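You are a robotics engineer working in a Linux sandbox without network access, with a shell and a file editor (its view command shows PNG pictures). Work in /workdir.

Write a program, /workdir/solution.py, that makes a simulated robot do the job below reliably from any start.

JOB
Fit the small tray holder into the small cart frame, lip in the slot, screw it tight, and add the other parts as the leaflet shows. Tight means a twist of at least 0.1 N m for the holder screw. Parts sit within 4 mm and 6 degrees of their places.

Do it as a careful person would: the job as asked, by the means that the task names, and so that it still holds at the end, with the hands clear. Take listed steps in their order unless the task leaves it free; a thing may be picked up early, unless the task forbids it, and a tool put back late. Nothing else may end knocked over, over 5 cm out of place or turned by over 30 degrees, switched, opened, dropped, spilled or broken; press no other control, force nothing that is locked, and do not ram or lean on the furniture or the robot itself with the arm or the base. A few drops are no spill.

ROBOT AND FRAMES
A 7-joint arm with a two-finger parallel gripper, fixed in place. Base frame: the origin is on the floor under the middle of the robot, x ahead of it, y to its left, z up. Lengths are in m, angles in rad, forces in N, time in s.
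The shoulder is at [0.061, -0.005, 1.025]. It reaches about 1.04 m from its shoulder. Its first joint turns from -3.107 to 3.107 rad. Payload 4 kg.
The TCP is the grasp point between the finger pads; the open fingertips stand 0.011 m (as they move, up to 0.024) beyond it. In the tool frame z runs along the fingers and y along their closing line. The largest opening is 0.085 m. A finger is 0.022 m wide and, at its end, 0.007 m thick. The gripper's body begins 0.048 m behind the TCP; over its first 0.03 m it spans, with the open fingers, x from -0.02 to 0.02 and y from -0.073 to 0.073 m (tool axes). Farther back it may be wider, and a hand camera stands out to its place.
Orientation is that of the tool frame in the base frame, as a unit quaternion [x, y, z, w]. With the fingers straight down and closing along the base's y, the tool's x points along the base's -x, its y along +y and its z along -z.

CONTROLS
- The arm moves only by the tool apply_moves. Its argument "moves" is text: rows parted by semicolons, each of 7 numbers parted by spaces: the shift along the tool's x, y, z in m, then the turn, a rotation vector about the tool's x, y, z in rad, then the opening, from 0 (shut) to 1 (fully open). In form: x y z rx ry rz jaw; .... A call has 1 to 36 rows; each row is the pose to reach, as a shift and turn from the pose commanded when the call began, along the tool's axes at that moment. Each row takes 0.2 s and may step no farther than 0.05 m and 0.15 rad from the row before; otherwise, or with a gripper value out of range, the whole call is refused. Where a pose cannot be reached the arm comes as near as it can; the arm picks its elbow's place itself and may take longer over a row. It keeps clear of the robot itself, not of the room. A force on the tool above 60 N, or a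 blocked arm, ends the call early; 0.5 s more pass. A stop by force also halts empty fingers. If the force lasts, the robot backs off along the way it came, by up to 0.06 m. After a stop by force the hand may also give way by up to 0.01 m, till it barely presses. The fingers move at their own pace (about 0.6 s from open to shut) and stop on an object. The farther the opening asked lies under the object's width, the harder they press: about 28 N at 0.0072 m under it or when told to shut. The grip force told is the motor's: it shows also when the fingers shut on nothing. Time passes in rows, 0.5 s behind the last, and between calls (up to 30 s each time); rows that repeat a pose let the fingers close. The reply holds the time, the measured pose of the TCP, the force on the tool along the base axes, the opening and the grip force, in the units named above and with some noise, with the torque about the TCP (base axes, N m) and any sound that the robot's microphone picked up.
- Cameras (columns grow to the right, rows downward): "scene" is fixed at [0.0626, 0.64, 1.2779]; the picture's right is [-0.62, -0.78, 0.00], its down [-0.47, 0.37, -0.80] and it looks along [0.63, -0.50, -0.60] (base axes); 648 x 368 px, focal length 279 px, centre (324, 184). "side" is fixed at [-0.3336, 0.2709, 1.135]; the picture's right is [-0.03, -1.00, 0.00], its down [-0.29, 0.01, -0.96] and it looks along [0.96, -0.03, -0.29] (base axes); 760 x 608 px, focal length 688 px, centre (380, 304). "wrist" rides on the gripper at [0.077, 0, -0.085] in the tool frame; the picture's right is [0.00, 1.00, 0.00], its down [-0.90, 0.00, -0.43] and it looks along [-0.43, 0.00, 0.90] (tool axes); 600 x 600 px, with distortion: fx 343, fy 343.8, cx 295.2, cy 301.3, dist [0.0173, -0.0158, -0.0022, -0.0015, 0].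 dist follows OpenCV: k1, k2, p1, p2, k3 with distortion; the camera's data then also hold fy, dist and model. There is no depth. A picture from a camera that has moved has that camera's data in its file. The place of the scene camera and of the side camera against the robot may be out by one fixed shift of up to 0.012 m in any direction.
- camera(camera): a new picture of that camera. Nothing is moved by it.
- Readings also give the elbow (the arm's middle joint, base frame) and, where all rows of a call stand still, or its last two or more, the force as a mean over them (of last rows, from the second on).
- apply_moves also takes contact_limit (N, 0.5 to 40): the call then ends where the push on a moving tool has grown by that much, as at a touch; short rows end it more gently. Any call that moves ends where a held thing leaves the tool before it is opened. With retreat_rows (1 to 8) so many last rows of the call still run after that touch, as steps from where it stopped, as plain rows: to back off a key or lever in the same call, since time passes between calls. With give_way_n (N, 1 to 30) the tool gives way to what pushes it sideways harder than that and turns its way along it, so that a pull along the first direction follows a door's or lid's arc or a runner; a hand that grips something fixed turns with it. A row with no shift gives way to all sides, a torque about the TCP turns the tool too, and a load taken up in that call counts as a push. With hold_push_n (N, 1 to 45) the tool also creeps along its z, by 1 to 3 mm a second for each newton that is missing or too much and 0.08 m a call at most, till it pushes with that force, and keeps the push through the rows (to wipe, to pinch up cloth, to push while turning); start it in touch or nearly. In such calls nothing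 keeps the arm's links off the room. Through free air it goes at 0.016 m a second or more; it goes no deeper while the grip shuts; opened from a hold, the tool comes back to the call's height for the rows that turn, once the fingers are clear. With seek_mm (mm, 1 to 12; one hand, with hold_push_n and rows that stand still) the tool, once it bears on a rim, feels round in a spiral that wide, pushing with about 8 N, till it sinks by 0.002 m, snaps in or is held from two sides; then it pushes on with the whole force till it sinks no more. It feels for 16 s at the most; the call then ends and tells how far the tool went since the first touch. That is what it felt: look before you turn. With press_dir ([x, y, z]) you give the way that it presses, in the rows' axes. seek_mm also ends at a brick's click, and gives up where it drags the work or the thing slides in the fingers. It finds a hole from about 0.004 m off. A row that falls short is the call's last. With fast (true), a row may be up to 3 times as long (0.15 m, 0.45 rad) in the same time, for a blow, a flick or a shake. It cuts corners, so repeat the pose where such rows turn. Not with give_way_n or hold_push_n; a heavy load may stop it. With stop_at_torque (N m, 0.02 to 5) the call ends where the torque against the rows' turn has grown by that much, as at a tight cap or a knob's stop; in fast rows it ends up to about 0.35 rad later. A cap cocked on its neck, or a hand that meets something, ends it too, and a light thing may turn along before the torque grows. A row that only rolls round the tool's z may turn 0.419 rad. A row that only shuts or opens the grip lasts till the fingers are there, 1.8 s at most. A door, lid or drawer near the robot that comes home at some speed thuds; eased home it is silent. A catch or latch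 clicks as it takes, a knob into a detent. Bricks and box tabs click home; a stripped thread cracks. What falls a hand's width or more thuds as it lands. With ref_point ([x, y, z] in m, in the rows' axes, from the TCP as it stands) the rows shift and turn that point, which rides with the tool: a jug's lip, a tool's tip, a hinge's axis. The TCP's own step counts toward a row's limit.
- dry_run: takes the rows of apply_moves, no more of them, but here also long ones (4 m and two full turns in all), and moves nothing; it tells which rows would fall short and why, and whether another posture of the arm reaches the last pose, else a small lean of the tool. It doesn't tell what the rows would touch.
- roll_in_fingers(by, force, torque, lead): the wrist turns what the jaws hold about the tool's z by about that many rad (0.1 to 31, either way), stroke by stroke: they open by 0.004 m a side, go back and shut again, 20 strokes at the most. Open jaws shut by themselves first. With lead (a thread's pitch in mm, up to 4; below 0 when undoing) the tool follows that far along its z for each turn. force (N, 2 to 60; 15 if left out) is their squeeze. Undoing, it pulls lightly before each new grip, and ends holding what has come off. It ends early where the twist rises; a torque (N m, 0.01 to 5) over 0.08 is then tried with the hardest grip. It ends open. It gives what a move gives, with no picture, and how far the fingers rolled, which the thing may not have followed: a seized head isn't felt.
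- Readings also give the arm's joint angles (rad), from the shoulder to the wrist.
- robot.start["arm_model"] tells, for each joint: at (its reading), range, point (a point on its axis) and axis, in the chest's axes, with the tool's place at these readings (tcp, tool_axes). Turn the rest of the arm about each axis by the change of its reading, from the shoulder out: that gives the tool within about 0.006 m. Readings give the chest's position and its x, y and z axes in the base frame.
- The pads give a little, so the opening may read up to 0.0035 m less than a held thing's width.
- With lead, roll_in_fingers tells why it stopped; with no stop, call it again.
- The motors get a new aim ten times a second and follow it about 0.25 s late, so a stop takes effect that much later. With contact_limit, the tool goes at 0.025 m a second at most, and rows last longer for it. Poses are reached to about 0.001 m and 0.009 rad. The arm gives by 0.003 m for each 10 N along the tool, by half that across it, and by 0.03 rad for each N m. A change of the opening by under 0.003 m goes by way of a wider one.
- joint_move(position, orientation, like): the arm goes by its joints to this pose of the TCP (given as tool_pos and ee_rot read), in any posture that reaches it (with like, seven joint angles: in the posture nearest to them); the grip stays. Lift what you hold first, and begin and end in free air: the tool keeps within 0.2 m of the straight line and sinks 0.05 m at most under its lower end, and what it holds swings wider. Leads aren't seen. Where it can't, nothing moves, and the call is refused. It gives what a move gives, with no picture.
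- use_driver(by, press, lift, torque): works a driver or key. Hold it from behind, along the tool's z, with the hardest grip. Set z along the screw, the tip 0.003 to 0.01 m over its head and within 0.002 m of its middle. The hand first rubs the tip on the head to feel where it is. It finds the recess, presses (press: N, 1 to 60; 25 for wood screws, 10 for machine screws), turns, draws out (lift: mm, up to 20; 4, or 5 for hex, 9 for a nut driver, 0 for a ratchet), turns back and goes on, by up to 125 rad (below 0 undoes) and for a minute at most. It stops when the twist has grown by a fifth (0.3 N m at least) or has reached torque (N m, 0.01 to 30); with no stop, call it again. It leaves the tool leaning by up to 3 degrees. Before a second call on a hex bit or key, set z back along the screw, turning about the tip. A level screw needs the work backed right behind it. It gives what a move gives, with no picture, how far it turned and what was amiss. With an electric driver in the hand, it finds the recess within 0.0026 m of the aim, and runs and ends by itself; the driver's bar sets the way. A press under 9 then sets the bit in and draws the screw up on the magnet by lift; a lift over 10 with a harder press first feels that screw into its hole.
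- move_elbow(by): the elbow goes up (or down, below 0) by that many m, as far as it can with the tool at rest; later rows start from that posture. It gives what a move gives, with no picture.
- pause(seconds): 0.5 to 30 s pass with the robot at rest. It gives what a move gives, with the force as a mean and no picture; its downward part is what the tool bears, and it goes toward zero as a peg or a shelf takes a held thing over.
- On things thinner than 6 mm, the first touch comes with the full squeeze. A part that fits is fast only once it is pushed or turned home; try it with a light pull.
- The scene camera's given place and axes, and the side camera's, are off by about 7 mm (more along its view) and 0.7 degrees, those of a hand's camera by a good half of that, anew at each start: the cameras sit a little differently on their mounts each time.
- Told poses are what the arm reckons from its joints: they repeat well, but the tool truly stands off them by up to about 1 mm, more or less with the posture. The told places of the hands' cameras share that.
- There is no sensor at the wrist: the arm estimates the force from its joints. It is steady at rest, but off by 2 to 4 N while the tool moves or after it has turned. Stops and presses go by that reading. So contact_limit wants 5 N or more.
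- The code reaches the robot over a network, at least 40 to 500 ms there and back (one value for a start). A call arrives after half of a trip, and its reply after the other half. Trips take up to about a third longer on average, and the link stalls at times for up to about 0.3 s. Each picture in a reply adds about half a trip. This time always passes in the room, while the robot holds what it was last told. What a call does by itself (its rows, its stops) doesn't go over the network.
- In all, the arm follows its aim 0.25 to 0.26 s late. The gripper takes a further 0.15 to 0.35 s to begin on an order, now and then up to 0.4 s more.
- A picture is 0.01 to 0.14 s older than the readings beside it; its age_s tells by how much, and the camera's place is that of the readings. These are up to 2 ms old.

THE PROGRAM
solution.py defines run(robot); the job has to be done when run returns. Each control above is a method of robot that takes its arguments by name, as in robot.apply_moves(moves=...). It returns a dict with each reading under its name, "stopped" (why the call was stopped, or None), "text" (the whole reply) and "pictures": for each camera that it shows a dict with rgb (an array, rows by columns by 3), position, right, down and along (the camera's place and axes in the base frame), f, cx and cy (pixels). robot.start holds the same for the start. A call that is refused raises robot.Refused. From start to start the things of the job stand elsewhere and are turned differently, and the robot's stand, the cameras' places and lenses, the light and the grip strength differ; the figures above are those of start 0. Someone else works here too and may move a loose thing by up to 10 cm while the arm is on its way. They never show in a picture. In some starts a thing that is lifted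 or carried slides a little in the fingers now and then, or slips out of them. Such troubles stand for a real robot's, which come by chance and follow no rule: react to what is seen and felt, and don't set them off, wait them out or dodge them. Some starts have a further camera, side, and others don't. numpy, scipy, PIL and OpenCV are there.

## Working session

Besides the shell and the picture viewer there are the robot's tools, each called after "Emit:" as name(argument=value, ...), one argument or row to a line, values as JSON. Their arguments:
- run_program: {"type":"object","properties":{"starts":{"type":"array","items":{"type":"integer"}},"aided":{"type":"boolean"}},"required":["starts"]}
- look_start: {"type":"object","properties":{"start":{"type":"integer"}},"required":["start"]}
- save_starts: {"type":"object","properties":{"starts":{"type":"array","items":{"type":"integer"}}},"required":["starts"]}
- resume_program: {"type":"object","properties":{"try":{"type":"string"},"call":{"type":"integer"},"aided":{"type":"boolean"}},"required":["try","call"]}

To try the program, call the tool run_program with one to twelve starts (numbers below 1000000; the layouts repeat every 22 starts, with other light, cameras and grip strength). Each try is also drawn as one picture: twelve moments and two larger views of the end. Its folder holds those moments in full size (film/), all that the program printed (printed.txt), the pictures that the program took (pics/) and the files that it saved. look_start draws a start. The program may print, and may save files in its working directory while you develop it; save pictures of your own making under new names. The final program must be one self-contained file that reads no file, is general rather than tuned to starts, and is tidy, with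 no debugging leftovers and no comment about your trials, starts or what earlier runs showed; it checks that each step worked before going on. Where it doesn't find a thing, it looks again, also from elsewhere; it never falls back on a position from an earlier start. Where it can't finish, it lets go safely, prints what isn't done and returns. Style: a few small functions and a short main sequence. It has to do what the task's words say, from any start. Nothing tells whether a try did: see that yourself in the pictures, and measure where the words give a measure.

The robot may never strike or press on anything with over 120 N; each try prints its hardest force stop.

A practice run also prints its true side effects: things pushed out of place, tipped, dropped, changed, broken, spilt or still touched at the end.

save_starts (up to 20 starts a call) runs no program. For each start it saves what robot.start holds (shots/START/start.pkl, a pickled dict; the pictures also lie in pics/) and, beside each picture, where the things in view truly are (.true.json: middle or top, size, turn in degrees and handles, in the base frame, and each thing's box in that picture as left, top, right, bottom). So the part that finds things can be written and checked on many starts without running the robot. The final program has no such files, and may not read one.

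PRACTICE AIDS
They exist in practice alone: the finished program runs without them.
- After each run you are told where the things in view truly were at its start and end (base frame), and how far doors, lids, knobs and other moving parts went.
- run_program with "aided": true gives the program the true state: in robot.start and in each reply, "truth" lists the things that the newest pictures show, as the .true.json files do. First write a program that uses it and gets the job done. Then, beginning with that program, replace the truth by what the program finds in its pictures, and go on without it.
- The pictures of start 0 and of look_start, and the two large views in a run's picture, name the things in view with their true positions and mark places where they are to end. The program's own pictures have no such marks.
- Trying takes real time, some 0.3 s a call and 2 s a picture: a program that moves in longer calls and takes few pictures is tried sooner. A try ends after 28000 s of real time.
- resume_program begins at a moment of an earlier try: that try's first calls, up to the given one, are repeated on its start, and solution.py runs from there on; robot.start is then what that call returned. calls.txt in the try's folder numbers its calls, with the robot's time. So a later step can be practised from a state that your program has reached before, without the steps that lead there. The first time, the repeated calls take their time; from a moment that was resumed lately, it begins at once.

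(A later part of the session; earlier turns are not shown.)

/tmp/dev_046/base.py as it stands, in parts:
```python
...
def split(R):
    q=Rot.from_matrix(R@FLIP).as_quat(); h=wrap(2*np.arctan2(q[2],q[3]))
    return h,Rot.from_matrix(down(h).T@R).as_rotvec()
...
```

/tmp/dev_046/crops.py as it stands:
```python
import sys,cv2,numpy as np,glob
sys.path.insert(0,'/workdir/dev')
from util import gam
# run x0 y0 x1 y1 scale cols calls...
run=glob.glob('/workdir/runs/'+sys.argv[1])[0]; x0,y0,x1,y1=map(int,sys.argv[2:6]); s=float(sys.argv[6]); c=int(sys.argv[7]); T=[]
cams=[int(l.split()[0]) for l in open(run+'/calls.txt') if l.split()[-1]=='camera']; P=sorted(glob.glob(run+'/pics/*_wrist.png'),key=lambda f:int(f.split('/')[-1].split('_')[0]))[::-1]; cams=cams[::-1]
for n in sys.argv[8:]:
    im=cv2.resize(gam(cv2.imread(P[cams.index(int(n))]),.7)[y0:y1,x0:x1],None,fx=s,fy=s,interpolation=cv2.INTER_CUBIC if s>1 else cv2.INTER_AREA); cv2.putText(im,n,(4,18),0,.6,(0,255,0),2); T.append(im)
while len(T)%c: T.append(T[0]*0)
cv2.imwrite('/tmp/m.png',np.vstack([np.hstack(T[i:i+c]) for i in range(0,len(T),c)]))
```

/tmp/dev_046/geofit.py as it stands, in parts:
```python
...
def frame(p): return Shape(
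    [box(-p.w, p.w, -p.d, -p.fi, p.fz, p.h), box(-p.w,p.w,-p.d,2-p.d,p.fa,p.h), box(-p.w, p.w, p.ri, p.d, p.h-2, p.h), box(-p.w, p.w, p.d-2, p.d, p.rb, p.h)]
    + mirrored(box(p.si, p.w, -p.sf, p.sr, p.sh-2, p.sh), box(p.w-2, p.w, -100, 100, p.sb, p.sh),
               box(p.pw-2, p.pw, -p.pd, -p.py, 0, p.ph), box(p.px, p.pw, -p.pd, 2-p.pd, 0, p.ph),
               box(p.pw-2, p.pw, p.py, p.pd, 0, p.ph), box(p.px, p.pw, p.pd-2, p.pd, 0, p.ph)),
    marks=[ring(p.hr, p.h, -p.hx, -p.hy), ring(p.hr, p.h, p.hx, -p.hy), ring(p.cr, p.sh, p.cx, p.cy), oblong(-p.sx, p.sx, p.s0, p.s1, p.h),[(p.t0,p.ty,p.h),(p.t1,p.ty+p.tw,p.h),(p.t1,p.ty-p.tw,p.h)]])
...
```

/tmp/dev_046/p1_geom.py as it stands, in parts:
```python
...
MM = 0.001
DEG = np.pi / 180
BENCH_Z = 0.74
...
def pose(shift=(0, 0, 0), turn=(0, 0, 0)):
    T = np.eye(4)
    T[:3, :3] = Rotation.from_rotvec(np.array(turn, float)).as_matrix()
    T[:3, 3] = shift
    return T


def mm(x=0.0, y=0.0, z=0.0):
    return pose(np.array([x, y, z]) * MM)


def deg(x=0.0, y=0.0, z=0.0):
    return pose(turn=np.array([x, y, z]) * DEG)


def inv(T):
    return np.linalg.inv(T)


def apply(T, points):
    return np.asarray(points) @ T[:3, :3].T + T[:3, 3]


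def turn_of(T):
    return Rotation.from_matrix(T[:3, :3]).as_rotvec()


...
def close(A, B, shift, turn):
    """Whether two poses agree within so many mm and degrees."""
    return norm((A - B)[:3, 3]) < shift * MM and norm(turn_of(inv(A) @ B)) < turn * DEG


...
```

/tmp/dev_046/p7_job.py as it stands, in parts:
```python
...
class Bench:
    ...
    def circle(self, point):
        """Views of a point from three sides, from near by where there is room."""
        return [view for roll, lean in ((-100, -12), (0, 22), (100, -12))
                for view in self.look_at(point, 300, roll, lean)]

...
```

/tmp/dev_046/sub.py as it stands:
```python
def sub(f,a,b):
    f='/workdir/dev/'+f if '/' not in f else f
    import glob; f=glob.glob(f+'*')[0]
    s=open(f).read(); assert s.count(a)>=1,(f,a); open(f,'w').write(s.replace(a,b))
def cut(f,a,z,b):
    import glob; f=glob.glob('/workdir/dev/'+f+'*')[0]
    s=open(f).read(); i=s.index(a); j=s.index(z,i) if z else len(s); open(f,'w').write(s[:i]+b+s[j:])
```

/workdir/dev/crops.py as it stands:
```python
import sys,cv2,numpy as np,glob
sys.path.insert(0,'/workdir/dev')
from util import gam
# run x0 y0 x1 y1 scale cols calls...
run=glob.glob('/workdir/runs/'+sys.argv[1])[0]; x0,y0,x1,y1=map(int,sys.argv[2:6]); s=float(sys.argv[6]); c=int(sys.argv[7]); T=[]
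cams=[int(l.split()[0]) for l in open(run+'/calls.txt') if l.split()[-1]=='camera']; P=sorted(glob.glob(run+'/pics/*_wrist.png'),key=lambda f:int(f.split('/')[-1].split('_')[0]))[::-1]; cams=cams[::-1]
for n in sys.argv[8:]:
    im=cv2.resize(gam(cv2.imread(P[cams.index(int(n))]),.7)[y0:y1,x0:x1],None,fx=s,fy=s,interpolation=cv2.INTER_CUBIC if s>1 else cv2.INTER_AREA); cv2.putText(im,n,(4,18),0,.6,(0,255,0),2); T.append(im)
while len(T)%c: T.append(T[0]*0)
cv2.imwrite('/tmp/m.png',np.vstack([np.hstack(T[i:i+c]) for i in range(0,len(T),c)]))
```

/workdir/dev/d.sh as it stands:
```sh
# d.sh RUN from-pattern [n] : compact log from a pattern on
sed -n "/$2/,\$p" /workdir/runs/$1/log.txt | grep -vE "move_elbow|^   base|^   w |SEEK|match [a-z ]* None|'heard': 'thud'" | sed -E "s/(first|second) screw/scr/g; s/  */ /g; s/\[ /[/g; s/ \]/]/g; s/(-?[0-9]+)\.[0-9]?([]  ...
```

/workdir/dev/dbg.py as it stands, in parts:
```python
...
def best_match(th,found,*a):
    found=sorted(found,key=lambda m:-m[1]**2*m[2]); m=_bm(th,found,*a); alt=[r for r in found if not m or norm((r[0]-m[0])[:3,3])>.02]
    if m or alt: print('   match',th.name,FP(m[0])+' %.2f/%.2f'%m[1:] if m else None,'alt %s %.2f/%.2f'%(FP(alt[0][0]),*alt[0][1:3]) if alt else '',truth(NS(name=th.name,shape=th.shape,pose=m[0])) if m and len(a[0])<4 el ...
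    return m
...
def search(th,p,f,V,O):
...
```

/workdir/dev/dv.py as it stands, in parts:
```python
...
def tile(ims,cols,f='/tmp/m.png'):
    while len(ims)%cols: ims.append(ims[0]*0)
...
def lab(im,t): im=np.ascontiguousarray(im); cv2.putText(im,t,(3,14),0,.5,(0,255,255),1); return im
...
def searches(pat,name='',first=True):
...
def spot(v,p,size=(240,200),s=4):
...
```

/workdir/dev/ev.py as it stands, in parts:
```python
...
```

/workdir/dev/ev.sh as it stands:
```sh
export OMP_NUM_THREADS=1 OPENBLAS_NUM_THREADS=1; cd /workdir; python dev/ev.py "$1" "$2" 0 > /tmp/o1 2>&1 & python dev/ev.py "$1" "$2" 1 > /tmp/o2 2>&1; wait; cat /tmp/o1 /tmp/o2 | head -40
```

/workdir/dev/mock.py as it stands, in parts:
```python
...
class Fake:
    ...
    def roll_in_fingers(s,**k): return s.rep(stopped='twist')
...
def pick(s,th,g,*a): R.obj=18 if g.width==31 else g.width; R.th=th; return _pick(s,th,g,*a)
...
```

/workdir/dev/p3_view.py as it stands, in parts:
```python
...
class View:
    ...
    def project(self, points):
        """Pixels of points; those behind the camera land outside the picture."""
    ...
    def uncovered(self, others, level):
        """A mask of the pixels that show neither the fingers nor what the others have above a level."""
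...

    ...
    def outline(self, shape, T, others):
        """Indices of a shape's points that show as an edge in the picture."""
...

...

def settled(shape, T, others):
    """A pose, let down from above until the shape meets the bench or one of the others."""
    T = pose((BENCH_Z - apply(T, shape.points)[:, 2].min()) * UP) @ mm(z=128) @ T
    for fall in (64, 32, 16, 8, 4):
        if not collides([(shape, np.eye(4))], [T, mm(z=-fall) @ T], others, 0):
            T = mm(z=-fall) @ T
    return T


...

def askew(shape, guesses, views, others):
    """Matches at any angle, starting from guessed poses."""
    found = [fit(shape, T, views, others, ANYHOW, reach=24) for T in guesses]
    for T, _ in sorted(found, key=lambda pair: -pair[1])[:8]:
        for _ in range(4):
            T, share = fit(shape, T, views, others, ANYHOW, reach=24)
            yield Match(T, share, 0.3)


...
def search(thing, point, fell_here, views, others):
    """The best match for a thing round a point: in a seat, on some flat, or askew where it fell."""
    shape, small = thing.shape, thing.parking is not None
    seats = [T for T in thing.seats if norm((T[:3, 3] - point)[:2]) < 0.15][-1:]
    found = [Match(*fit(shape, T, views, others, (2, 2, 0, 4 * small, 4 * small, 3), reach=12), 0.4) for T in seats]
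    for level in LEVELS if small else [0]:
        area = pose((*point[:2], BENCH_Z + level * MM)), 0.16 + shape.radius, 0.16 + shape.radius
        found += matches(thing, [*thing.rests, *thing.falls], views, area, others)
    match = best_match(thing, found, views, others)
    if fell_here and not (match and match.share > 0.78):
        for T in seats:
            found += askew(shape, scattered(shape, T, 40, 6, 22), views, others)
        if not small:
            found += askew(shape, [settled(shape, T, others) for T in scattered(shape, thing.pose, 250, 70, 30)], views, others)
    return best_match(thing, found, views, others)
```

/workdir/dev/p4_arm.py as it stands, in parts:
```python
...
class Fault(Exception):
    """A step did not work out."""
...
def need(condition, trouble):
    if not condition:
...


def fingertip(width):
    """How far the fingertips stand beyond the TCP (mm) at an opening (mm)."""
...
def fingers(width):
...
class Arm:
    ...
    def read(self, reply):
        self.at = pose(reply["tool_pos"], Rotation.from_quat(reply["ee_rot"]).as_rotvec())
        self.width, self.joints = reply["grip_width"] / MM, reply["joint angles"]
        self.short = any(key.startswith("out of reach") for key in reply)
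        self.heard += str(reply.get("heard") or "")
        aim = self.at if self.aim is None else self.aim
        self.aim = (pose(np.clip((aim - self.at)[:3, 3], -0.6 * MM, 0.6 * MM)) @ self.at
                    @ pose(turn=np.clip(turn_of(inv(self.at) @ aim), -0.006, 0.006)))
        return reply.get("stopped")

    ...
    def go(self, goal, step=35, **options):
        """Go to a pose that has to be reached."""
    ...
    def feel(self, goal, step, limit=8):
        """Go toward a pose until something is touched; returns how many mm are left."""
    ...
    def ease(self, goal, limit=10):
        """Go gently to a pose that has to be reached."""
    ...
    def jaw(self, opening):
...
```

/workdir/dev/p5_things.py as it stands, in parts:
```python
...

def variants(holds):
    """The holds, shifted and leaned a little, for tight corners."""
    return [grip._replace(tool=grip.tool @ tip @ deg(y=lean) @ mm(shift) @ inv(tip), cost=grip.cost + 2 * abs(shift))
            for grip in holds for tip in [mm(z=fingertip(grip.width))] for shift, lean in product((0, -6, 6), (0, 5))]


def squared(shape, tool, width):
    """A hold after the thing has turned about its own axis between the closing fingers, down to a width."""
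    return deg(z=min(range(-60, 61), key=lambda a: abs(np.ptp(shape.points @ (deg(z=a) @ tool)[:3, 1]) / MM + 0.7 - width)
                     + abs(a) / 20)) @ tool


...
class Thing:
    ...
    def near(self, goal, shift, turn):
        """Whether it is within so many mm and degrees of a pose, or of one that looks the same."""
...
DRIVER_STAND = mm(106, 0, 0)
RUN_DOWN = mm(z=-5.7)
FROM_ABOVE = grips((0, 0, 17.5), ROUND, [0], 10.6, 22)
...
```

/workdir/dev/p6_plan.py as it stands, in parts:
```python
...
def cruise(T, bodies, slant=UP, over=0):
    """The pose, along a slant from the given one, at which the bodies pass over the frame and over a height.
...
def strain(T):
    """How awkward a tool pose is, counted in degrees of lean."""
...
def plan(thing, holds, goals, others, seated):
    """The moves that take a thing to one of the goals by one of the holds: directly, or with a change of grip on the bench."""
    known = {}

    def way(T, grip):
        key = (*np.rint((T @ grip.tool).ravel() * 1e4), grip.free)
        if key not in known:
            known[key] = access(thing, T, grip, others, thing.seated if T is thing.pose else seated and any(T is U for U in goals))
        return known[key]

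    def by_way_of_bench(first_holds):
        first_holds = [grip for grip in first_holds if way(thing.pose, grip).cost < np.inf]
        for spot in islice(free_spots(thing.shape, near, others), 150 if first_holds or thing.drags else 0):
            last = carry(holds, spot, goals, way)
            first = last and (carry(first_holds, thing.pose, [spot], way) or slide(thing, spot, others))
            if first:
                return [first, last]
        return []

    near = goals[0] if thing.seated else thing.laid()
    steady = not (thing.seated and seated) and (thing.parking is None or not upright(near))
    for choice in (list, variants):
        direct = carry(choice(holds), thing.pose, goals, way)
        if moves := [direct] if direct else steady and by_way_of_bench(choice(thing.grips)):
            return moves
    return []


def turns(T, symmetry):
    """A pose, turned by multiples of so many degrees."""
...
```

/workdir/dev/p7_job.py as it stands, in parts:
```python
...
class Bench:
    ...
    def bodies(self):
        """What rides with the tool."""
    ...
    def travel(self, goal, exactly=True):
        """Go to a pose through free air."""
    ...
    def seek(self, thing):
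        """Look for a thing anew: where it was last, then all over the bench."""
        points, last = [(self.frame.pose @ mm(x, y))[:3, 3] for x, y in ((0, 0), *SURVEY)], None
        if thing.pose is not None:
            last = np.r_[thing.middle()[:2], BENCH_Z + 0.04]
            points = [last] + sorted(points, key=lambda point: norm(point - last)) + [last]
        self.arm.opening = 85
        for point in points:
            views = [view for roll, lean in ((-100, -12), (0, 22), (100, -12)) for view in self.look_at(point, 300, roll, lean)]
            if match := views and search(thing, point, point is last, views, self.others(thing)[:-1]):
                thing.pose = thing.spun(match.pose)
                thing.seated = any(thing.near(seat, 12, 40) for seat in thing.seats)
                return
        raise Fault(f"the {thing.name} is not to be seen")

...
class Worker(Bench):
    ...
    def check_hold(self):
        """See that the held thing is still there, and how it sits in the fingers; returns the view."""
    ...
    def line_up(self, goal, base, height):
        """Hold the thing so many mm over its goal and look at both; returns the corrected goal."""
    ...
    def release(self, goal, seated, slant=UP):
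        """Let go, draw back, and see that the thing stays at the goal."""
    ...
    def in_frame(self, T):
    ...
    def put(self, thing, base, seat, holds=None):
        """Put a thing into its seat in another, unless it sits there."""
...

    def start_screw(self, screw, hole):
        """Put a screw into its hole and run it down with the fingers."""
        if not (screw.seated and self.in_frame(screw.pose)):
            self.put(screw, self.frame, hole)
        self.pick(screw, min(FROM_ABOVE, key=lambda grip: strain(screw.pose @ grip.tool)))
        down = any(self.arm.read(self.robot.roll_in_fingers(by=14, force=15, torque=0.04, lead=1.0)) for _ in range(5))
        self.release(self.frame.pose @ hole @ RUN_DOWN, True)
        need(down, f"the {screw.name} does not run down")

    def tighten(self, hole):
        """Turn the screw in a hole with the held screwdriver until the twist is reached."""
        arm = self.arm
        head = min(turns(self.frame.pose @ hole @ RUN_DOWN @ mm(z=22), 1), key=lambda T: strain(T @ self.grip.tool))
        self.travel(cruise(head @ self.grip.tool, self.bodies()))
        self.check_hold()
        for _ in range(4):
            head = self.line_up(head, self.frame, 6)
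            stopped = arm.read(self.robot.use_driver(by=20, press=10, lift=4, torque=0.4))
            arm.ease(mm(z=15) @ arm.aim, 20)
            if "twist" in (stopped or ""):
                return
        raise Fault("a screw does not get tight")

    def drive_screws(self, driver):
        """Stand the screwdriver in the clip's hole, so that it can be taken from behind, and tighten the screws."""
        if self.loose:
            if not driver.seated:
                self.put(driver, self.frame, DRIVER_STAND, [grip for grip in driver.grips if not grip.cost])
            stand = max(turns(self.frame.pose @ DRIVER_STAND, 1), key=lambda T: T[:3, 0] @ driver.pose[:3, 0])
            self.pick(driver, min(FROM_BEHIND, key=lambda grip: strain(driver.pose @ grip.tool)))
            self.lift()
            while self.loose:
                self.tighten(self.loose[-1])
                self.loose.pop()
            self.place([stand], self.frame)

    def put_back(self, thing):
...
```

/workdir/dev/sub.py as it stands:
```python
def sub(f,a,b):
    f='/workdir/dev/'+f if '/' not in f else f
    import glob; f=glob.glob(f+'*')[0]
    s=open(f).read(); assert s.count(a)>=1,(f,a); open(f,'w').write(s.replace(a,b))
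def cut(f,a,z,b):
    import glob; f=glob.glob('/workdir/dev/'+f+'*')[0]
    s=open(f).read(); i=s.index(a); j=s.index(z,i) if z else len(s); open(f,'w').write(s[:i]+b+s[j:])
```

```bash
cd /workdir; cat > /tmp/e.py <<'E'
exec(open('/workdir/dev/sub.py').read())
cut('p7','    def start_screw(','    def drive_screws','''    def start_screw(self, screw, hole):
        """Put a screw into its hole and run it down with the fingers."""
        arm = self.arm
        if not (screw.seated and self.in_frame(screw.pose)):
            self.put(screw, self.frame, hole)
        self.pick(screw, min(FROM_ABOVE, key=lambda grip: strain(screw.pose @ grip.tool)))
        start, depth, stopped = arm.aim, 0, ""
        for _ in range(8):
            reply = self.robot.roll_in_fingers(by=14, force=15, torque=0.04, lead=PITCH)
            stopped, depth = arm.read(reply), min(depth + PITCH * reply["fingers rolled"] / (2 * np.pi), THREAD)
            if "twist" in stopped:
                break
            if stopped:
                arm.jaw(self.grip.free)
                arm.feel(mm(z=-depth) @ start, 2)
        self.release(self.frame.pose @ hole @ mm(z=-THREAD), True)
        need("twist" in stopped, f"the {screw.name} does not run down")

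    def tighten(self, hole):
        """Turn the screw in a hole with the held screwdriver until the twist is reached."""
        arm = self.arm
        head = min(turns(self.frame.pose @ hole @ mm(z=22 - THREAD), 1), key=lambda T: strain(T @ self.grip.tool))
        self.travel(cruise(head @ self.grip.tool, self.bodies()))
        for _ in range(4):
            self.check_hold()
            need(close(self.grip.tool, self.planned.tool, 10, 30) and self.grip.tool[2, 2] < -np.cos(4 * DEG),
                 "the screwdriver sits askew in the fingers")
            head = self.line_up(head, self.frame, 6)
            arm.go(mm(z=6) @ head @ pose(turn=turn_of(self.planned.tool)) @ pose(-inv(self.grip.tool)[:3, 3]), 5)
            stopped = arm.read(self.robot.use_driver(by=20, press=10, lift=4, torque=0.4))
            arm.ease(mm(z=15) @ arm.aim, 20)
            if "twist" in stopped:
                return
        raise Fault("a screw does not get tight")

''')
sub('p4','return reply.get("stopped")','return reply.get("stopped") or ""')
sub('p5',"RUN_DOWN = mm(z=-5.7)","PITCH, THREAD = 1.0, 5.7  # mm: how far a screw goes in with each turn, and in all")
sub('p7',"thing.near(seat, 12, 40)","thing.near(seat, 12 + 4 * thing.wobble, 40)")
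sub('p5',"rise=95","rise=98")
E
python /tmp/e.py
cat > dev/drops.py <<'E'
import glob,re,sys
for r in sorted(glob.glob('/workdir/runs/'+sys.argv[1])):
    try: L=open(r+'/log.txt').read().splitlines()
    except: continue
    T={int(l.split()[0]):float(l.split()[1]) for l in open(r+'/calls.txt') if l[0].isdigit()}; k=0; o=[]; done=True
    for l in L:
        m=re.match(r'  @(\d+) pick (.*?) \[.*lean (.*)',l)
        if m: k+=1; done=False; pk=m
        m=re.match(r'   @(\d+) confirm',l)
        if m: cf=int(m[1])
        if 'DROP' in l: done=True
        if 'FAULT' in l and 'left the' in l and not done:
            done=True; n=int(re.search(r'@(\d+)',l)[1]); o.append('#%d %s +%dc %.0fs %s%s'%(k,pk[2][-6:],n-cf-3,T.get(n,0)-T.get(cf+3,0),re.sub(r'[ .]+',' ',pk[3])[:18],' tool' if 'tool' in l else ''))
    if o: print(r.split('/')[-1][1:3],r.split('start')[-1],'of %d:'%k,' | '.join(o))
E
python dev/drops.py '04[2-9]*'
```

```text
43 14 of 2: #2 rainer +1c 0s [ 4 -0 -0 ] w 14
44 6 of 8: #8 driver +3c 8s [-64 0 60 ] w 33 tool
46 11 of 7: #6  screw +2c 4s [-11 -0 -0 ] w 10  tool
46 15 of 1: #1 e clip +7c 15s [-73 -0 0 ] w 17 4
48 16 of 9: #9 insert +3c 8s [-9 -0 -0 ] w 77 tool
48 18 of 8: #2 rainer +7c 13s [-13 0 7 ] w 40 | #5  screw +5c 12s [-90 -0 0 ] w 10 6 | #7 holder +2c 3s [70 -0 -0 ] w 26 tool | #8 holder +3c 7s [71 0 0 ] w 26 tool
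48 2 of 17: #9  screw +4c 12s [142 -0 -32 ] w 10 tool | #17 se cup +4c 8s [64 0 0 ] w 48
49 45 of 18: #14 insert +5c 9s [69 -0 -0 ] w 77 | #16 insert +4c 9s [64 0 -0 ] w 77 | #17 insert +4c 9s [64 -0 10 ] w 77 | #18 insert +4c 9s [64 -0 10 ] w 77
49 46 of 4: #4 holder +3c 6s [-88 -0 -0 ] w 26 tool
49 49 of 4: #1  screw +3c 7s [-50 0 0 ] w 10 6 tool
49 50 of 17: #2 holder +3c 7s [72 -0 0 ] w 26 tool | #8 driver +5c 9s [-30 -0 -0 ] w 33
49 52 of 3: #2  screw +4c 7s [63 0 20 ] w 10 6
49 55 of 11: #4  screw +3c 5s [10 0 10 ] w 10 6 tool
```

```bash
cd /workdir; echo == 49; sh dev/d.sh 049_start49 "@39 pick" 22 150; echo == 52;  sh dev/d.sh 049_start52 "@69 FAULT" 16 150; echo == 46; sh dev/d.sh 049_start46 "@114" 8;  echo == 55; sh dev/d.sh 049_start55 "@106 FAULT" 7
```

```text
== 49
 @39 pick scr [-45 27 0] y-1 t0 [-50 0 0] w 10.6
 @42 confirm scr 0.90 [-45 27 -0] y-1 t0 TRUE d[0 1 0] t0
 @48 FAULT the held thing left the tool; the commanded pose is now the measured one 
 @49 FAULT the scr left the fingers 
 @49 hold scr w0 [0.00, 0.00, 0.05, 0.00] [-0 -0 0 0 0 0] TRUE d[34 -2 -129] t80
 match scr [-160 78 2] y0 t80 0.92/0.30 alt [-104 79 2] y0 t80 0.72/0.15 TRUE d[-0 1 -0] t80
 match scr [-160 78 2] y0 t80 0.92/0.30 alt [-104 79 2] y0 t80 0.72/0.15 TRUE d[-0 1 -0] t80
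 @59 pick scr [-160 78 2] y0 t80 [-90 0 57] w 10.6
 @64 confirm scr 0.44 [-160 78 2] y0 t80 TRUE d[-0 1 -0] t80
 @67 FAULT the fingers missed the scr 
 @68 apply_moves [-158 78 32] [0.9, 0.3, 0] 0 {stopped: the held thing left the tool; the commande}
 match scr [-164 77 2] y0 t80 0.93/0.30 alt [-135 90 2] y-132 t80 0.59/0.16 TRUE d[-1 1 -0] t80
 match scr [-164 77 2] y0 t80 0.93/0.30 alt [-135 90 2] y-132 t80 0.59/0.16 TRUE d[-1 1 -0] t80
 @81 pick scr [-164 77 2] y0 t80 [90 0 -37] w 10.6
 @84 confirm scr 0.51 [-164 77 2] y0 t80 TRUE d[-1 1 -0] t80
 @87 FAULT the fingers missed the scr 
 @88 apply_moves [-149 77 33] [1.0, 2.3, 2] 0 {stopped: the held thing left the tool; the commande}
 match scr [-167 77 2] y0 t80 0.93/0.30 alt [-149 78 22] y-88 t0 0.56/0.20 TRUE d[0 1 -0] t80
 match scr [-167 77 2] y0 t80 0.93/0.30 alt [-149 78 22] y-88 t0 0.56/0.20 TRUE d[0 1 -0] t80
 @100 pick scr [-167 77 2] y0 t80 [90 -0 -32] w 10.6
 @103 confirm scr 0.56 [-167 77 2] y0 t80 TRUE d[0 1 -0] t80
 @110 hold scr w10 [] [-0 -0 -0 -0 0 0] TRUE d[0 0 -0] t81
== 52
 @69 FAULT the scr left the fingers 
 @69 hold scr w0 [0.00, 0.00, 0.00, 0.00] [0 0 0 0 0 0] TRUE d[44 2 -118] t0
 match scr [-385 95 2] y-105 t80 0.89/0.31 alt [-454 -3 29] y-136 t9 0.91/0.19 TRUE d[-0 2 -0] t81
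 match scr [-385 95 2] y-105 t80 0.89/0.31 alt [-454 -3 29] y-136 t9 0.91/0.19 TRUE d[-0 2 -0] t81
 @77 pick scr [-385 95 2] y-105 t80 [53 0 -0] w 23.026641512724265
 @80 confirm scr 0.91 [-385 95 2] y-105 t80 TRUE d[-0 2 -0] t81
 @87 hold scr w22 [] [-0 -0 0 0 -0 -0] TRUE d[-0 1 -0] t79
 @87 over [-319 29 4] y-165 t80 [-6 0 0]
 @89 hold scr w22 [] [-0 0 -0 0 0 0] TRUE d[0 1 0] t79
 release at [-319 29 4] y-165 t80.5
en = self.confirm(thing)
 if after: after(s,b,r,*a,**k)
 File "solution.py", line 1412, in <lambda>
 wrap_(Bench,confirm,lambda s,b,r,th,*a,**k:print( @%d confirm%LAST[n],th.name,%.2f%LAST[shares][-1][1],moved,P6(inv(b)@LAST[shares][-1][0]),FP(th.pos
IndexError: list index out of range
END calls 94 cpu 41 [@69 the scr left the fingers, CRASH]
== 46
 @114 apply_moves [-109 76 183] [3.5, -3.2, -2] 0 {stopped: the held thing left the tool; the commande}
 @114 FAULT the held thing left the tool; the commanded pose is now the measured one 
 @115 FAULT the tray holder left the fingers 
 @115 hold tray holder w0 [0.15, 0.15, 0.11, 0.15] [0 -0 -0 0 -0 0] TRUE d[-101 15 -98] t21
 @230 FAULT the tray holder is not to be seen 
Stopped: the tray holder is not to be seen. Not done: fit the holder, put in the scr, put in the scr, tighten the screws, put the 
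END calls 231 cpu 192 [@114 the held thing left the tool; the commande, @115 the tray holder left the fingers, @230 the tray holde
== 55
 @106 FAULT the held thing left the tool; the commanded pose is now the measured one 
 @107 FAULT the scr left the fingers 
 @107 hold scr w0 [0.00, 0.00, 0.00, 0.00] [-0 -0 0 -0 0 -0] TRUE d[1 1 -121] t0
 match scr [-350 196 0] y89 t0 0.92/0.43 alt [-352 198 22] y-92 t0 0.74/0.43 TRUE d[-0 1 0] t0
 match scr [-350 196 0] y89 t0 0.92/0.43 alt [-352 198 22] y-92 t0 0.74/0.43 TRUE d[-0 1 0] t0
 @116 pick scr [-350 196 0] y-1 t0 [7 -0 10] w 10.6
 @121 confirm scr 0.87 [-350 197 0] y-0 t0 TRUE d[-0 0 0] t0
```

```bash
cd /workdir; cat > /tmp/e.py <<'E'
exec(open('/workdir/dev/sub.py').read())
cut('p5','def variants(','\n\ndef squared','''def variants(shape, holds):
    """The holds, shifted and leaned a little for tight corners, as far as the pads still meet the thing."""
    for grip, shift, lean in product(holds, (0, -6, 6), (0, 5)):
        tip = mm(z=fingertip(grip.width))
        T = grip.tool @ tip @ deg(y=lean) @ mm(shift)
        x, y, z = apply(inv(T), shape.points).T / MM
        if 2 * abs(y[(abs(x) < 8.5) & (z < -2.5)]).max(initial=0) > 0.8 * grip.width:
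            yield grip._replace(tool=T @ inv(tip), cost=grip.cost + 2 * abs(shift))
''')
sub('p6',"for choice in (list, variants):","for choice in (list, lambda some: list(variants(thing.shape, some))):")
E
python /tmp/e.py; cat > /tmp/t.py <<'E'
exec(open('/workdir/dev/dv.py').read())
ims=[]
for pat,name in (('049_start46','holder'),('048_start18','holder'),('048_start13','foil'),('048_start16','foil'),('048_start2','cup')):
    L=searches(pat,name); c=L[-1] if L[-1].tr else L[-2]; print(c.tag,len(L),apply(inv(c.F),c.p)*1000,c.tr['tilt'])
    V=c.views()
    for v in V[:2]: ims.append(lab(spot(v,c.p,(300,260),.9),c.tag))
tile(ims,4)
E
python /tmp/t.py
```

```text
49_46@124 1 [-217.42   -8.55   50.  ] 18
48_18@234 2 [ 6.71 24.82 45.  ] 25
48_13@338 1 [152.41  17.96  42.  ] 64
48_16@322 2 [143.69   3.27  56.  ] 75
48_2@410 3 [16.82  1.05 65.  ] 44
```

View /tmp/m.png

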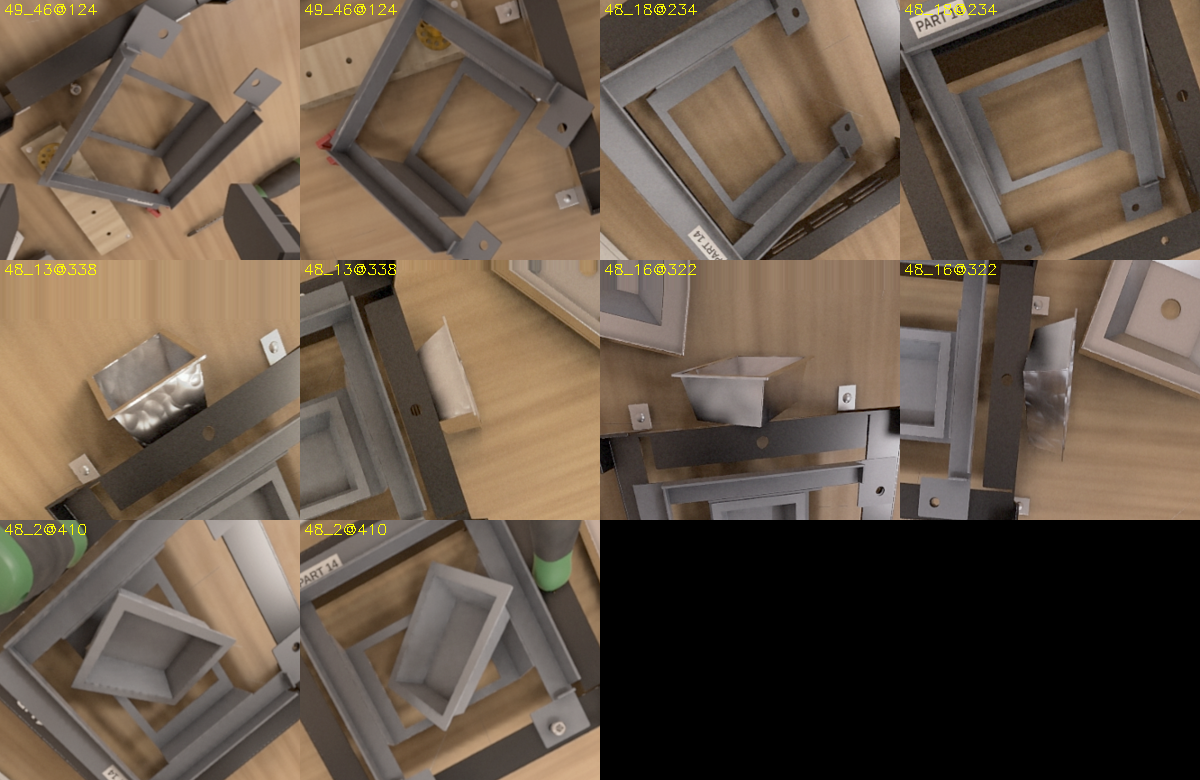

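```bash
cd /workdir; cat > /tmp/e.py <<'E'
exec(open('/workdir/dev/sub.py').read())
cut('p3','def settled(','def askew(','''def edge_distances(view, others):
    """For eight directions, how far each pixel is from an edge that no known thing accounts for."""
    across, down = (cv2.Sobel(view.tones, cv2.CV_32F, *order, scale=1000) for order in ((1, 0), (0, 1)))
    edges = cv2.Canny(np.int16(across), np.int16(down), 200, 400, L2gradient=True) * view.uncovered([], 0)
    for shape, T in others:
        for pixel in view.project(apply(T, shape.points[view.outline(shape, T, [])])):
            cv2.circle(edges, pixel.round().astype(int).tolist(), 3, 0, -1)
    direction = ((down - 1j * across) ** 2).sum(2)
    return np.array([cv2.distanceTransform(np.uint8((edges == 0) | (abs(np.angle(direction / 1j ** (k / 2))) > 0.7)), cv2.DIST_L2, 3)
                     for k in range(8)])


def scattered(poses, count, shift, turn):
    """So many random poses round each given one, by about so many mm and degrees."""
    poses = np.repeat(poses, count, axis=0)
    poses[:, :3, :3] = Rotation.from_rotvec(np.random.normal(0, turn, (len(poses), 3)) * DEG).as_matrix() @ poses[:, :3, :3]
    poses[:, :3, 3] += np.random.normal(0, shift, (len(poses), 3)) * MM
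    return poses


def tumbles(shape, T, views, others):
    """Guesses at how a shape lies after a fall from a pose: a swarm of poses climbs toward the edges in the views."""
    maps, index = [edge_distances(view, others) for view in views], shape.outline(apply(inv(T), T[:3, 3] + [0.05, 0.03, 0.4]))
    index = index[np.linspace(0, len(index) - 1, 70).astype(int)]
    ends = (shape.points[index] - shape.middle + [[[0]], [[MM]]] * shape.tangents[index]).reshape(-1, 3)

    def support(poses, blur):
        points, total = ends @ poses[:, :3, :3].transpose(0, 2, 1) + poses[:, None, :3, 3], 0
        for view, distances in zip(views, maps):
            a, b = np.split(view.project(points), 2, axis=1)
            column, row = np.clip(a.round().astype(int), 0, np.array(distances.shape[:0:-1]) - 1).T
            direction = np.rint(np.arctan2(*(b - a).T[::-1]) * 8 / np.pi).astype(int) % 8
            total += np.sqrt(np.exp(-(distances[direction, row, column] / blur) ** 2).mean(0))
        return total * (points[..., 2].min(1) > BENCH_Z - 5 * MM)

    swarm = scattered([pose((*apply(T, shape.middle)[:2], BENCH_Z + 55 * MM), turn_of(T))], 30000, (70, 70, 30), (25, 25, 45))
    worth = np.concatenate([support(part, 25) for part in np.split(swarm, 10)])
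    for count, step in ((500, 14), (400, 12), (300, 10), (200, 8), (150, 6), (100, 4), (60, 3), (30, 2)):
        parents = swarm[np.argsort(-worth)[:count]]
        swarm = scattered(parents, 24, 0.7 * step, 0.6 * step)
        swarm[::24] = parents
        worth = support(swarm, 1.4 * step)
        best = 24 * np.arange(count) + worth.reshape(count, 24).argmax(1)
        swarm, worth = swarm[best], worth[best]
    return swarm @ pose(-shape.middle)


''')
cut('p3','        for T in seats:\n            found += askew','    return best_match(thing, found, views, others)\n','''        guesses = [U @ pose(-shape.middle) for T in seats for k in (0.3, 1) for U in scattered([T @ pose(shape.middle)], 20, 5 * k, 20 * k)]
        found += askew(shape, guesses + ([] if small else list(tumbles(shape, thing.pose, views, others))), views, others)
''')
E
python /tmp/e.py; for n in holder cup; do sh dev/ev.sh '04[4-9]_*' $n; done
```

```text
47_19@110 older ok1 t3/4 0.86/0.30 27s; 48_13@104 older ok1 t0/0 0.86/0.51 3s; 48_16@91 older ok0 t0/0 0.88/0.43 3s; 48_18@210 older ok1 t0/0 0.90/0.53 3s; 48_2@175 older ok1 t0/0 0.88/0.40 3s; 48_7@188 older ok1 t0/0 0.89/0.40 3s; 49_50@85 older ok1 t0/0 0.90/0.30 28s; 47_2@174 older ok0 t3/4 0.86/0.30 27s; 48_13@129 older ok1 t0/0 0.83/0.40 3s; 48_16@113 older ok1 t0/0 0.89/0.54 3s; 48_18@234 older ok1 t24/25 0.88/0.30 27s; 48_20@140 older ok0 t0/0 0.90/0.53 3s; 49_46@124 older ok1 t18/18 0.88/0.30 25s; 47_17@77 e cup ok1 t0/0 0.98/0.74 1s; 47_2@127 e cup ok1 t0/0 0.95/0.75 1s; 48_13@317 e cup ok1 t0/0 0.88/0.40 1s; 48_19@429 e cup ok1 t0/0 0.92/0.74 1s; 48_2@145 e cup ok1 t0/0 0.99/0.57 1s; 48_20@378 e cup ok1 t0/0 0.95/0.53 1s; 48_3@455 e cup MISS None [ 1 -1 35] t0 0.93/0.40 1s
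49_46@77 e cup ok0 t0/0 0.92/0.68 1s; 49_48@408 e cup ok0 t0/0 1.00/0.62 1s; 49_56@65 e cup ok1 t0/0 1.00/0.75 1s; 47_17@102 e cup ok1 t0/0 0.98/0.75 1s; 47_2@152 e cup ok0 t0/0 0.94/0.75 1s; 48_16@281 e cup ok1 t0/0 0.90/0.40 1s; 48_2@100 e cup ok1 t0/0 0.87/0.68 1s; 48_2@410 e cup ok0 t43/44 0.83/0.30 14s; 48_20@408 e cup ok1 t0/0 0.91/0.40 1s; 48_7@431 e cup ok1 t0/0 0.93/0.40 1s; 49_46@104 e cup ok1 t0/0 0.98/0.75 1s; 49_50@65 e cup ok0 t0/0 1.00/0.73 1s; 
```

```bash
cd /workdir; for n in foil "drip" driver; do sh dev/ev.sh '04[6-9]_*' $n | sed -E 's/[0-9_@]+ [a-z ]+ ok[0-5] t[0-9/]+ [0-9./]+ [0-9]+s; /./g'; done; echo; sh dev/d.sh 049_start45 "== lay in the foil" 22 170
```

```text
....49_45@404 nsert MISS ([438, 1, 16], 0) None None 10s
49_45@487 nsert MISS ([448, 5, 16], 0) None None 12s
48_13@338 nsert MISS ([152, 18, 42], 64) None None 12s
48_16@322 nsert MISS ([144, 3, 56], 75) None None 11s
.49_45@355 nsert MISS ([462, -72, 16], 0) [-17  94  31] t57 1.00/0.30 12s
49_45@432 nsert MISS ([443, 3, 16], 0) [-23  86  43] t57 1.00/0.30 12s
...48_3@499  tray MISS None [246  35  23] t0 0.96/0.53 2s
........47_2@310 river MISS ([90, -5, 91], 59) None None 17s
......49_44@263 river MISS ([98, -4, 89], 114) None None 17s
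.............48_3@339 river MISS None [-452   36   11] t86 0.96/0.47 2s
........49_55@307 river MISS ([101, 153, 21], 175) [101 158  11] t86 0.66/0.44 11s
.
== lay in the foil insert @336 t=1073 cpu=83
 @336 pick foil insert [461 -70 -0] y110 t0 [69 -0 -0] w 77
 @339 confirm foil insert 0.99 [461 -71 -0] y110 t0 TRUE d[0 -0 -0] t0
 @342 apply_moves [461 -72 39] [2.3, -1.7, -0] 0.0724 {stopped: the held thing left the tool; the commande}
 @343 apply_moves [461 -72 39] [-1.8, -0.2, -1] 0.0724 {stopped: the held thing left the tool; the commande}
 @347 FAULT the foil insert left the fingers 
 @347 hold foil insert w72 [0.07, 0.18, 0.21, 0.12] [0 0 -0 0 -0 -0] TRUE d[462 -71 -122] t0
 match foil insert [464 -69 0] y111 t0 0.61/0.39 TRUE d[-2 -2 -0] t0
 match foil insert [464 -69 0] y111 t0 0.61/0.39 TRUE d[-2 -2 -0] t0
 @391 pick foil insert [464 -69 0] y-69 t0 [70 -0 0] w 77
 @394 confirm foil insert 0.12 [464 -69 0] y-69 t0 TRUE d[-26 70 -0] t0
 @394 FAULT the foil insert is not where it was 
 match foil insert [440 3 0] y110 t0 0.68/0.47 alt [617 123 0] y90 t0 0.17/0.49 TRUE d[-2 -2 -0] t0
 match foil insert [440 3 0] y110 t0 0.68/0.47 alt [617 123 0] y90 t0 0.17/0.49 TRUE d[-2 -2 -0] t0
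 @414 pick foil insert [440 3 0] y-70 t0 [64 0 -0] w 77
 @417 confirm foil insert 0.68 [441 3 0] y-70 t0 TRUE d[-3 -2 -0] t0
 @424 FAULT the foil insert left the fingers 
 @424 hold foil insert w72 [0.10, 0.22, 0.23, 0.12] [-0 -0 0 -0 -0 -0] TRUE d[443 1 -122] t0
 match foil insert [445 5 0] y110 t0 0.66/0.33 alt [431 -11 0] y-158 t0 0.15/0.25 TRUE d[-2 -2 -0] t0
 match foil insert [445 5 0] y110 t0 0.66/0.33 alt [431 -11 0] y-158 t0 0.15/0.25 TRUE d[-2 -2 -0] t0
 @469 pick foil insert [445 5 0] y110 t0 [64 -0 10] w 77
 @472 confirm foil insert 0.66 [446 4 0] y110 t0 TRUE d[-3 -1 -0] t0
```

```bash
cd /workdir; for r in runs/04[3-9]*; do grep -A4 "pick foil.* w 77" $r/log.txt | grep -E "^   w " | tr -d '\n' | sed "s/^/$(basename $r | sed s/start//):/; s/  */ /g"; echo -n " "; done | tr -s ' '; echo; sed -n 339,346p runs/049_start45/calls.txt | tr '\n' ';'; python dev/crops.py 049_start45 50 100 550 500 0.8 3 339 417 472; sh dev/d.sh 049_start48 "== lay in the foil" 22 170
```

```text
 046_12: w 73.6 f 5.8 046_8: w 73.6 f 4.4 046_9: w 73.2 f 4.9 047_17: w 74.2 f 5.1 w 85.3 f 0.1 048_13: w 73.6 f 4.7 048_16: w 73.9 f 4.6 w 73.7 f 4.1 048_19: w 73.9 f 5.3 048_20: w 74.0 f 4.6 048_3: w 73.9 f 4.6 048_7: w 73.9 f 4.4 w 73.9 f 4.6 049_45: w 72.4 f 0.0 w 85.3 f 0.0 w 72.4 f 0.1 w 72.4 f 0.1 w 72.1 f 0.0 049_47: w 73.9 f 4.7 049_48: w 85.2 f 0.0 w 79.6 f 3.6 049_50: w 73.6 f 4.2 049_51: w 74.0 f 4.5 049_54: w 73.6 f 4.2 049_56: w 73.6 f 4.0 
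339 1080.5 s camera;340 1081.5 s apply_moves;341 1085.2 s apply_moves;342 1087.8 s apply_moves;343 1088.5 s apply_moves;344 1090.2 s apply_moves;345 1092.4 s apply_moves;346 1096.8 s apply_moves;== lay in the foil insert @426 t=1369 cpu=135
 @426 pick foil insert [356 -109 0] y160 t0 [-59 -0 10] w 77
 @430 confirm foil insert 0.11 [356 -109 0] y160 t0 TRUE d[-38 42 -0] t0
 @430 FAULT the foil insert is not where it was 
 match foil insert [316 -68 0] y160 t0 0.96/0.54 alt [179 -285 0] y90 t0 0.36/0.59 TRUE d[0 0 -0] t0
 match foil insert [316 -68 0] y160 t0 0.96/0.54 alt [179 -285 0] y90 t0 0.36/0.59 TRUE d[0 0 -0] t0
 @438 pick foil insert [316 -68 0] y160 t0 [-64 0 -0] w 77
 @444 confirm foil insert 0.99 [316 -68 0] y160 t0 TRUE d[0 0 -0] t0
 @447 apply_moves [316 -67 39] [1.1, 1.3, 1] 0.0796 {stopped: the held thing left the tool; the commande}
 @451 hold foil insert w72 [0.86, 0.87, 0.49, 0.64] [3 -0 -4 -0 -2 -0] TRUE d[3 0 4] t0
 @451 over [-0 0 21] y180 t0 [-70 -1 3]
 @453 hold foil insert w72 [0.84, 0.86, 0.69, 0.71] [0 -0 -0 0 0 0] TRUE d[3 0 4] t2
 release at [-0 0 23] y180 t0.2
 @458 confirm foil insert 0.73 [2 -1 21] y180 t0 TRUE d[0 1 0] t0
 @459 FAULT the foil insert does not sit as it should 
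ion.py", line 1356, in <lambda>
 ("lay in the foil insert", lambda: w.attempt(w.put, w.foil, w.holder, mm(z=-25.3))),
 File "solution.py", line 1293, in attempt
 self.seek(thing)
 b=before(s,*a,**k) if before else None
 File "solution.py", line 1422, in _stop
 if len(FAULTS)>=MAXF: raise RuntimeError(dev stop)
```

View /tmp/m.png

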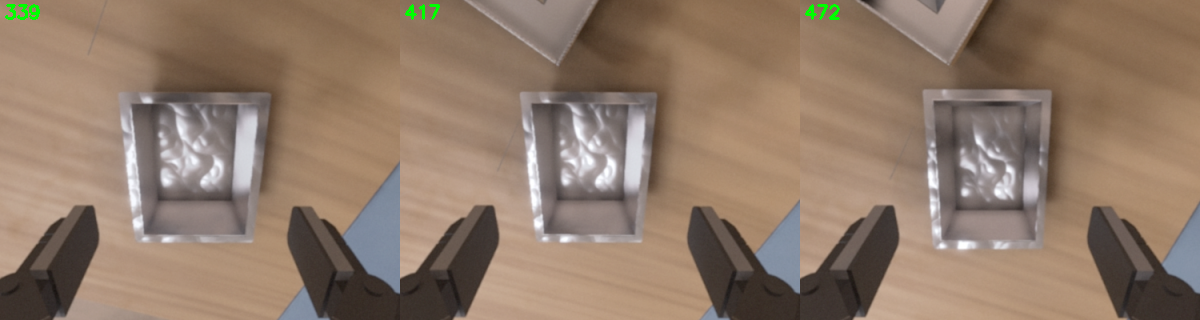

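```bash
cd /workdir; grep -B2 "@459 FAULT" runs/049_start48/log.txt | cut -c1-200; grep -h "confirm foil" runs/04[6-9]*/log.txt | grep " 21.7" | sed -E 's/.*insert//; s/moved \[[^]]*\]//; s/  */ /g' | tr '\n' ';'; echo; sh dev/d.sh 049_start48 "== clear" 32 150;
```

```text
   release at [-0.5  0.4 23. ] y180 t0.2
   @458 confirm foil insert 0.73 moved [-3.   2.1  0.   0.   0.  -0. ] [ 2.  -1.7 21.7] y180 t0.0 TRUE d[0.3 1.9 0.8] t0
  @459 FAULT the foil insert does not sit as it should 
 0.69 [ 0.7 -0.4 21.7] y-180 t0.0 TRUE d[0.2 1.9 0.8] t0; 0.56 [-1.8 1.7 21.7] y179 t0.0 TRUE d[-0.4 1.5 0.8] t0; 0.72 [ 0.6 0.7 21.7] y-1 t0.0 TRUE d[-0.4 1.1 0.8] t0; 0.61 [ 2.6 -0.2 21.7] y-180 t0.0 TRUE d[0.5 2.2 0.8] t0; 0.58 [ 1.4 0.5 21.7] y0 t0.0 ; 0.85 [-0.1 -1.3 21.7] y-180 t0.0 TRUE d[0.4 0.2 0.8] t0; 0.99 [ 1.9 0.2 21.7] y0 t0.0 TRUE d[-0.6 0.8 0.8] t0; 0.73 [ 2. -1.7 21.7] y180 t0.0 TRUE d[0.3 1.9 0.8] t0; 0.80 [ 1.8 2.1 21.7] y-0 t0.0 TRUE d[0. 0.1 0.8] t0; 0.76 [ 1.3 2.2 21.7] y-1 t0.0 TRUE d[ 0.4 -0.4 0.8] t0; 0.76 [-1.6 0.4 21.7] y-179 t0.0 TRUE d[0.6 0.4 0.8] t0; 0.80 [ 1.2 0.9 21.7] y179 t0.0 TRUE d[1. 1. 0.8] t0;
== clear the frame @39 t=66 cpu=27
 @39 pick hose clip [15 -52 -0] y148 t0 [26 -0 -0] w 31
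 @42 confirm hose clip 0.76 [15 -52 -0] y147 t0 TRUE d[0 0 -0] t0
 @49 hold hose clip w18 [0.53, 0.49, 0.51, 0.32] [0 0 0 0 0 0] TRUE d[1 5 0] t2
 @49 over [-257 100 4] y150 t0 [-1 -0 0]
 @51 hold hose clip w18 [0.52, 0.48, 0.47, 0.36] [0 0 0 0 0 0] TRUE d[0 5 0] t2
 @53 apply_moves [-256 99 62] [-0.3, -1.8, 0] 0.0184 {stopped: force
 @54 apply_moves [-256 99 62] [-0.3, 0.6, 1] 0.0184 {stopped: force
 @55 apply_moves [-252 99 62] [0.8, 1.0, 5] 0.018 {the tool went since the first touch: [-0.0006, -0.0041, -0.0005]}
 @59 hold hose clip w18 [0.36, 0.43, 0.44, 0.41] [-0 0 0 -0 -0 -0] TRUE d[0 5 0] t1
 @61 apply_moves [-257 99 62] [1.4, 0.3, -0] 0.018 {stopped: force
 @62 apply_moves [-257 99 62] [-0.8, -0.1, 0] 0.018 {stopped: force
 @63 apply_moves [-253 100 62] [0.2, 2.5, 6] 0.018 {the tool went since the first touch: [0.0003, -0.004, -0.0001]}
 @68 hold hose clip w18 [0.42, 0.38, 0.40, 0.33] [0 -0 -0 -0 0 0] TRUE d[-0 5 0] t1
 @70 apply_moves [-256 99 62] [0.7, 0.0, 0] 0.018 {stopped: force
 @71 apply_moves [-256 99 62] [-1.4, -0.3, 1] 0.018 {stopped: force
 @72 apply_moves [-252 100 62] [-0.6, -0.3, 7] 0.018 {the tool went since the first touch: [0.0004, -0.0041, 0]}
 @73 FAULT the hose clip does not go down into its place 
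 @74 hold hose clip w18 [0.36, 0.34, 0.33, 0.32] [-0 0 -0 0 -0 0] TRUE d[0 5 1] t2
 @78 hold hose clip w18 [0.28, 0.51, 0.25, 0.38] [-0 0 0 -0 -0 0] TRUE d[0 5 0] t2
 @78 over [-256 99 4] y150 t0 [-1 -0 0]
 @80 hold hose clip w18 [0.33, 0.35, 0.41, 0.39] [-0 0 0 0 -0 -0] TRUE d[0 5 0] t2
 @82 apply_moves [-255 99 62] [-1.2, -0.5, 0] 0.018 {stopped: force
 @83 apply_moves [-256 99 62] [0.5, -0.1, 0] 0.018 {stopped: force
 @84 apply_moves [-252 100 62] [-0.1, 2.2, 7] 0.018 {the tool went since the first touch: [0.0009, -0.004, 0]}
 @88 hold hose clip w18 [0.45, 0.38, 0.38, 0.36] [0 -0 -0 -0 -0 -0] TRUE d[0 5 0] t2
 @90 apply_moves [-256 99 62] [-0.6, -1.1, 0] 0.018 {stopped: force
 @91 apply_moves [-256 99 62] [0.9, 0.3, 0] 0.018 {stopped: force
 @92 apply_moves [-255 102 62] [-0.4, 3.3, 7] 0.018 {the tool went since the first touch: [0.0031, -0.0008, 0]}
 @96 hold hose clip w18 [0.41, 0.35, 0.41, 0.40] [-0 -0 -0 -0 0 -0] TRUE d[-0 5 1] t2
 @98 apply_moves [-256 99 62] [-0.7, 0.5, -1] 0.018 {stopped: force
 @99 apply_moves [-256 99 62] [0.7, -0.5, 0] 0.018 {stopped: force
```

```bash
cd /workdir; for n in "foil insert" "grease cup" "drip tray" "strainer" "hose clip" "tray holder"; do echo "-- $n"; for r in runs/049*; do grep "hold $n" $r/log.txt | tail -1 | sed -E "s/.*w([0-9.]+) \['([0-9.]+)'.*TRUE d/\2/; s/  */ /g; s/\[ /[/; s/ \]/]/" | tr '\n' ';'; done; echo; done; python dev/crops.py 049_start48 200 200 400 400 1.5 4 42 49 451 453
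```

```text
-- foil insert
0.26[450.1 5.5 -123.3] t0;0.89[1.3 0.6 2.7] t2;0.84[3.1 0.4 4.7] t2;0.82[1.3 0.5 2.5] t2;0.82[0.8 0.8 0.1] t5;0.93[-1.2 -0. 3.] t2;0.94[2.5 0.3 3.3] t3;
-- grease cup
0.96[0.9 -1.4 -0.8] t0;0.91[-0.1 0.5 0.] t0;0.94[0.1 0.3 0.7] t0;0.98[0.9 -0.1 0.2] t0;1.00[-0.1 0.4 0.7] t0;0.97[0.6 -0.7 0.] t0;0.94[0.6 -0.2 0.1] t1;0.87[1.4 0.3 0.2] t0;
-- drip tray
0.88[-0.4 -0.2 1.1] t0;1.00[0.3 -0.1 1.3] t0;0.95[-1.3 -0.3 0.8] t1;0.89[0.6 -0.7 0.8] t0;0.86[0.6 -0.3 0.5] t0;
-- strainer
1.00[0.7 0.4 0.3] t0;0.96[-0.8 1.2 0.7] t1;0.91[-0.2 0.9 1.3] t1;0.99[-0.3 1.2 0.9] t0;0.92[1.3 0.8 1.5] t2;0.96[0.3 -0.1 1.4] t1;0.97[-0.7 1.2 1.1] t3;0.99[0.5 0.7 0.8] t1;
-- hose clip
0.88[0.5 1.7 2.4] t1;0.87[-0.6 0.5 0.1] t0;0.92[-0.1 1.2 2.3] t2;0.81[1.2 -0.5 1.9] t2;0.83[-0.5 -0.6 -0.5] t1;0.81[0.1 -0.6 1.8] t2;0.77[0.6 0.5 1.2] t1;
-- tray holder
0.86[0.4 0.5 -1.1] t0;0.86[0.6 -0.4 -0.8] t0;0.15[-101.7 15.1 -98.4] t21;0.85[-0.6 0.4 -0.5] t0;0.87[1.2 0.8 -0.1] t0;0.88[0.4 0.3 0.4] t0;0.84[-0.1 -0.6 -0.1] t0;0.85[0.9 0.2 0.5] t0;0.80[-1.1 0.8 -0.8] t0;0.84[0.5 0.6 -0.2] t0;
```

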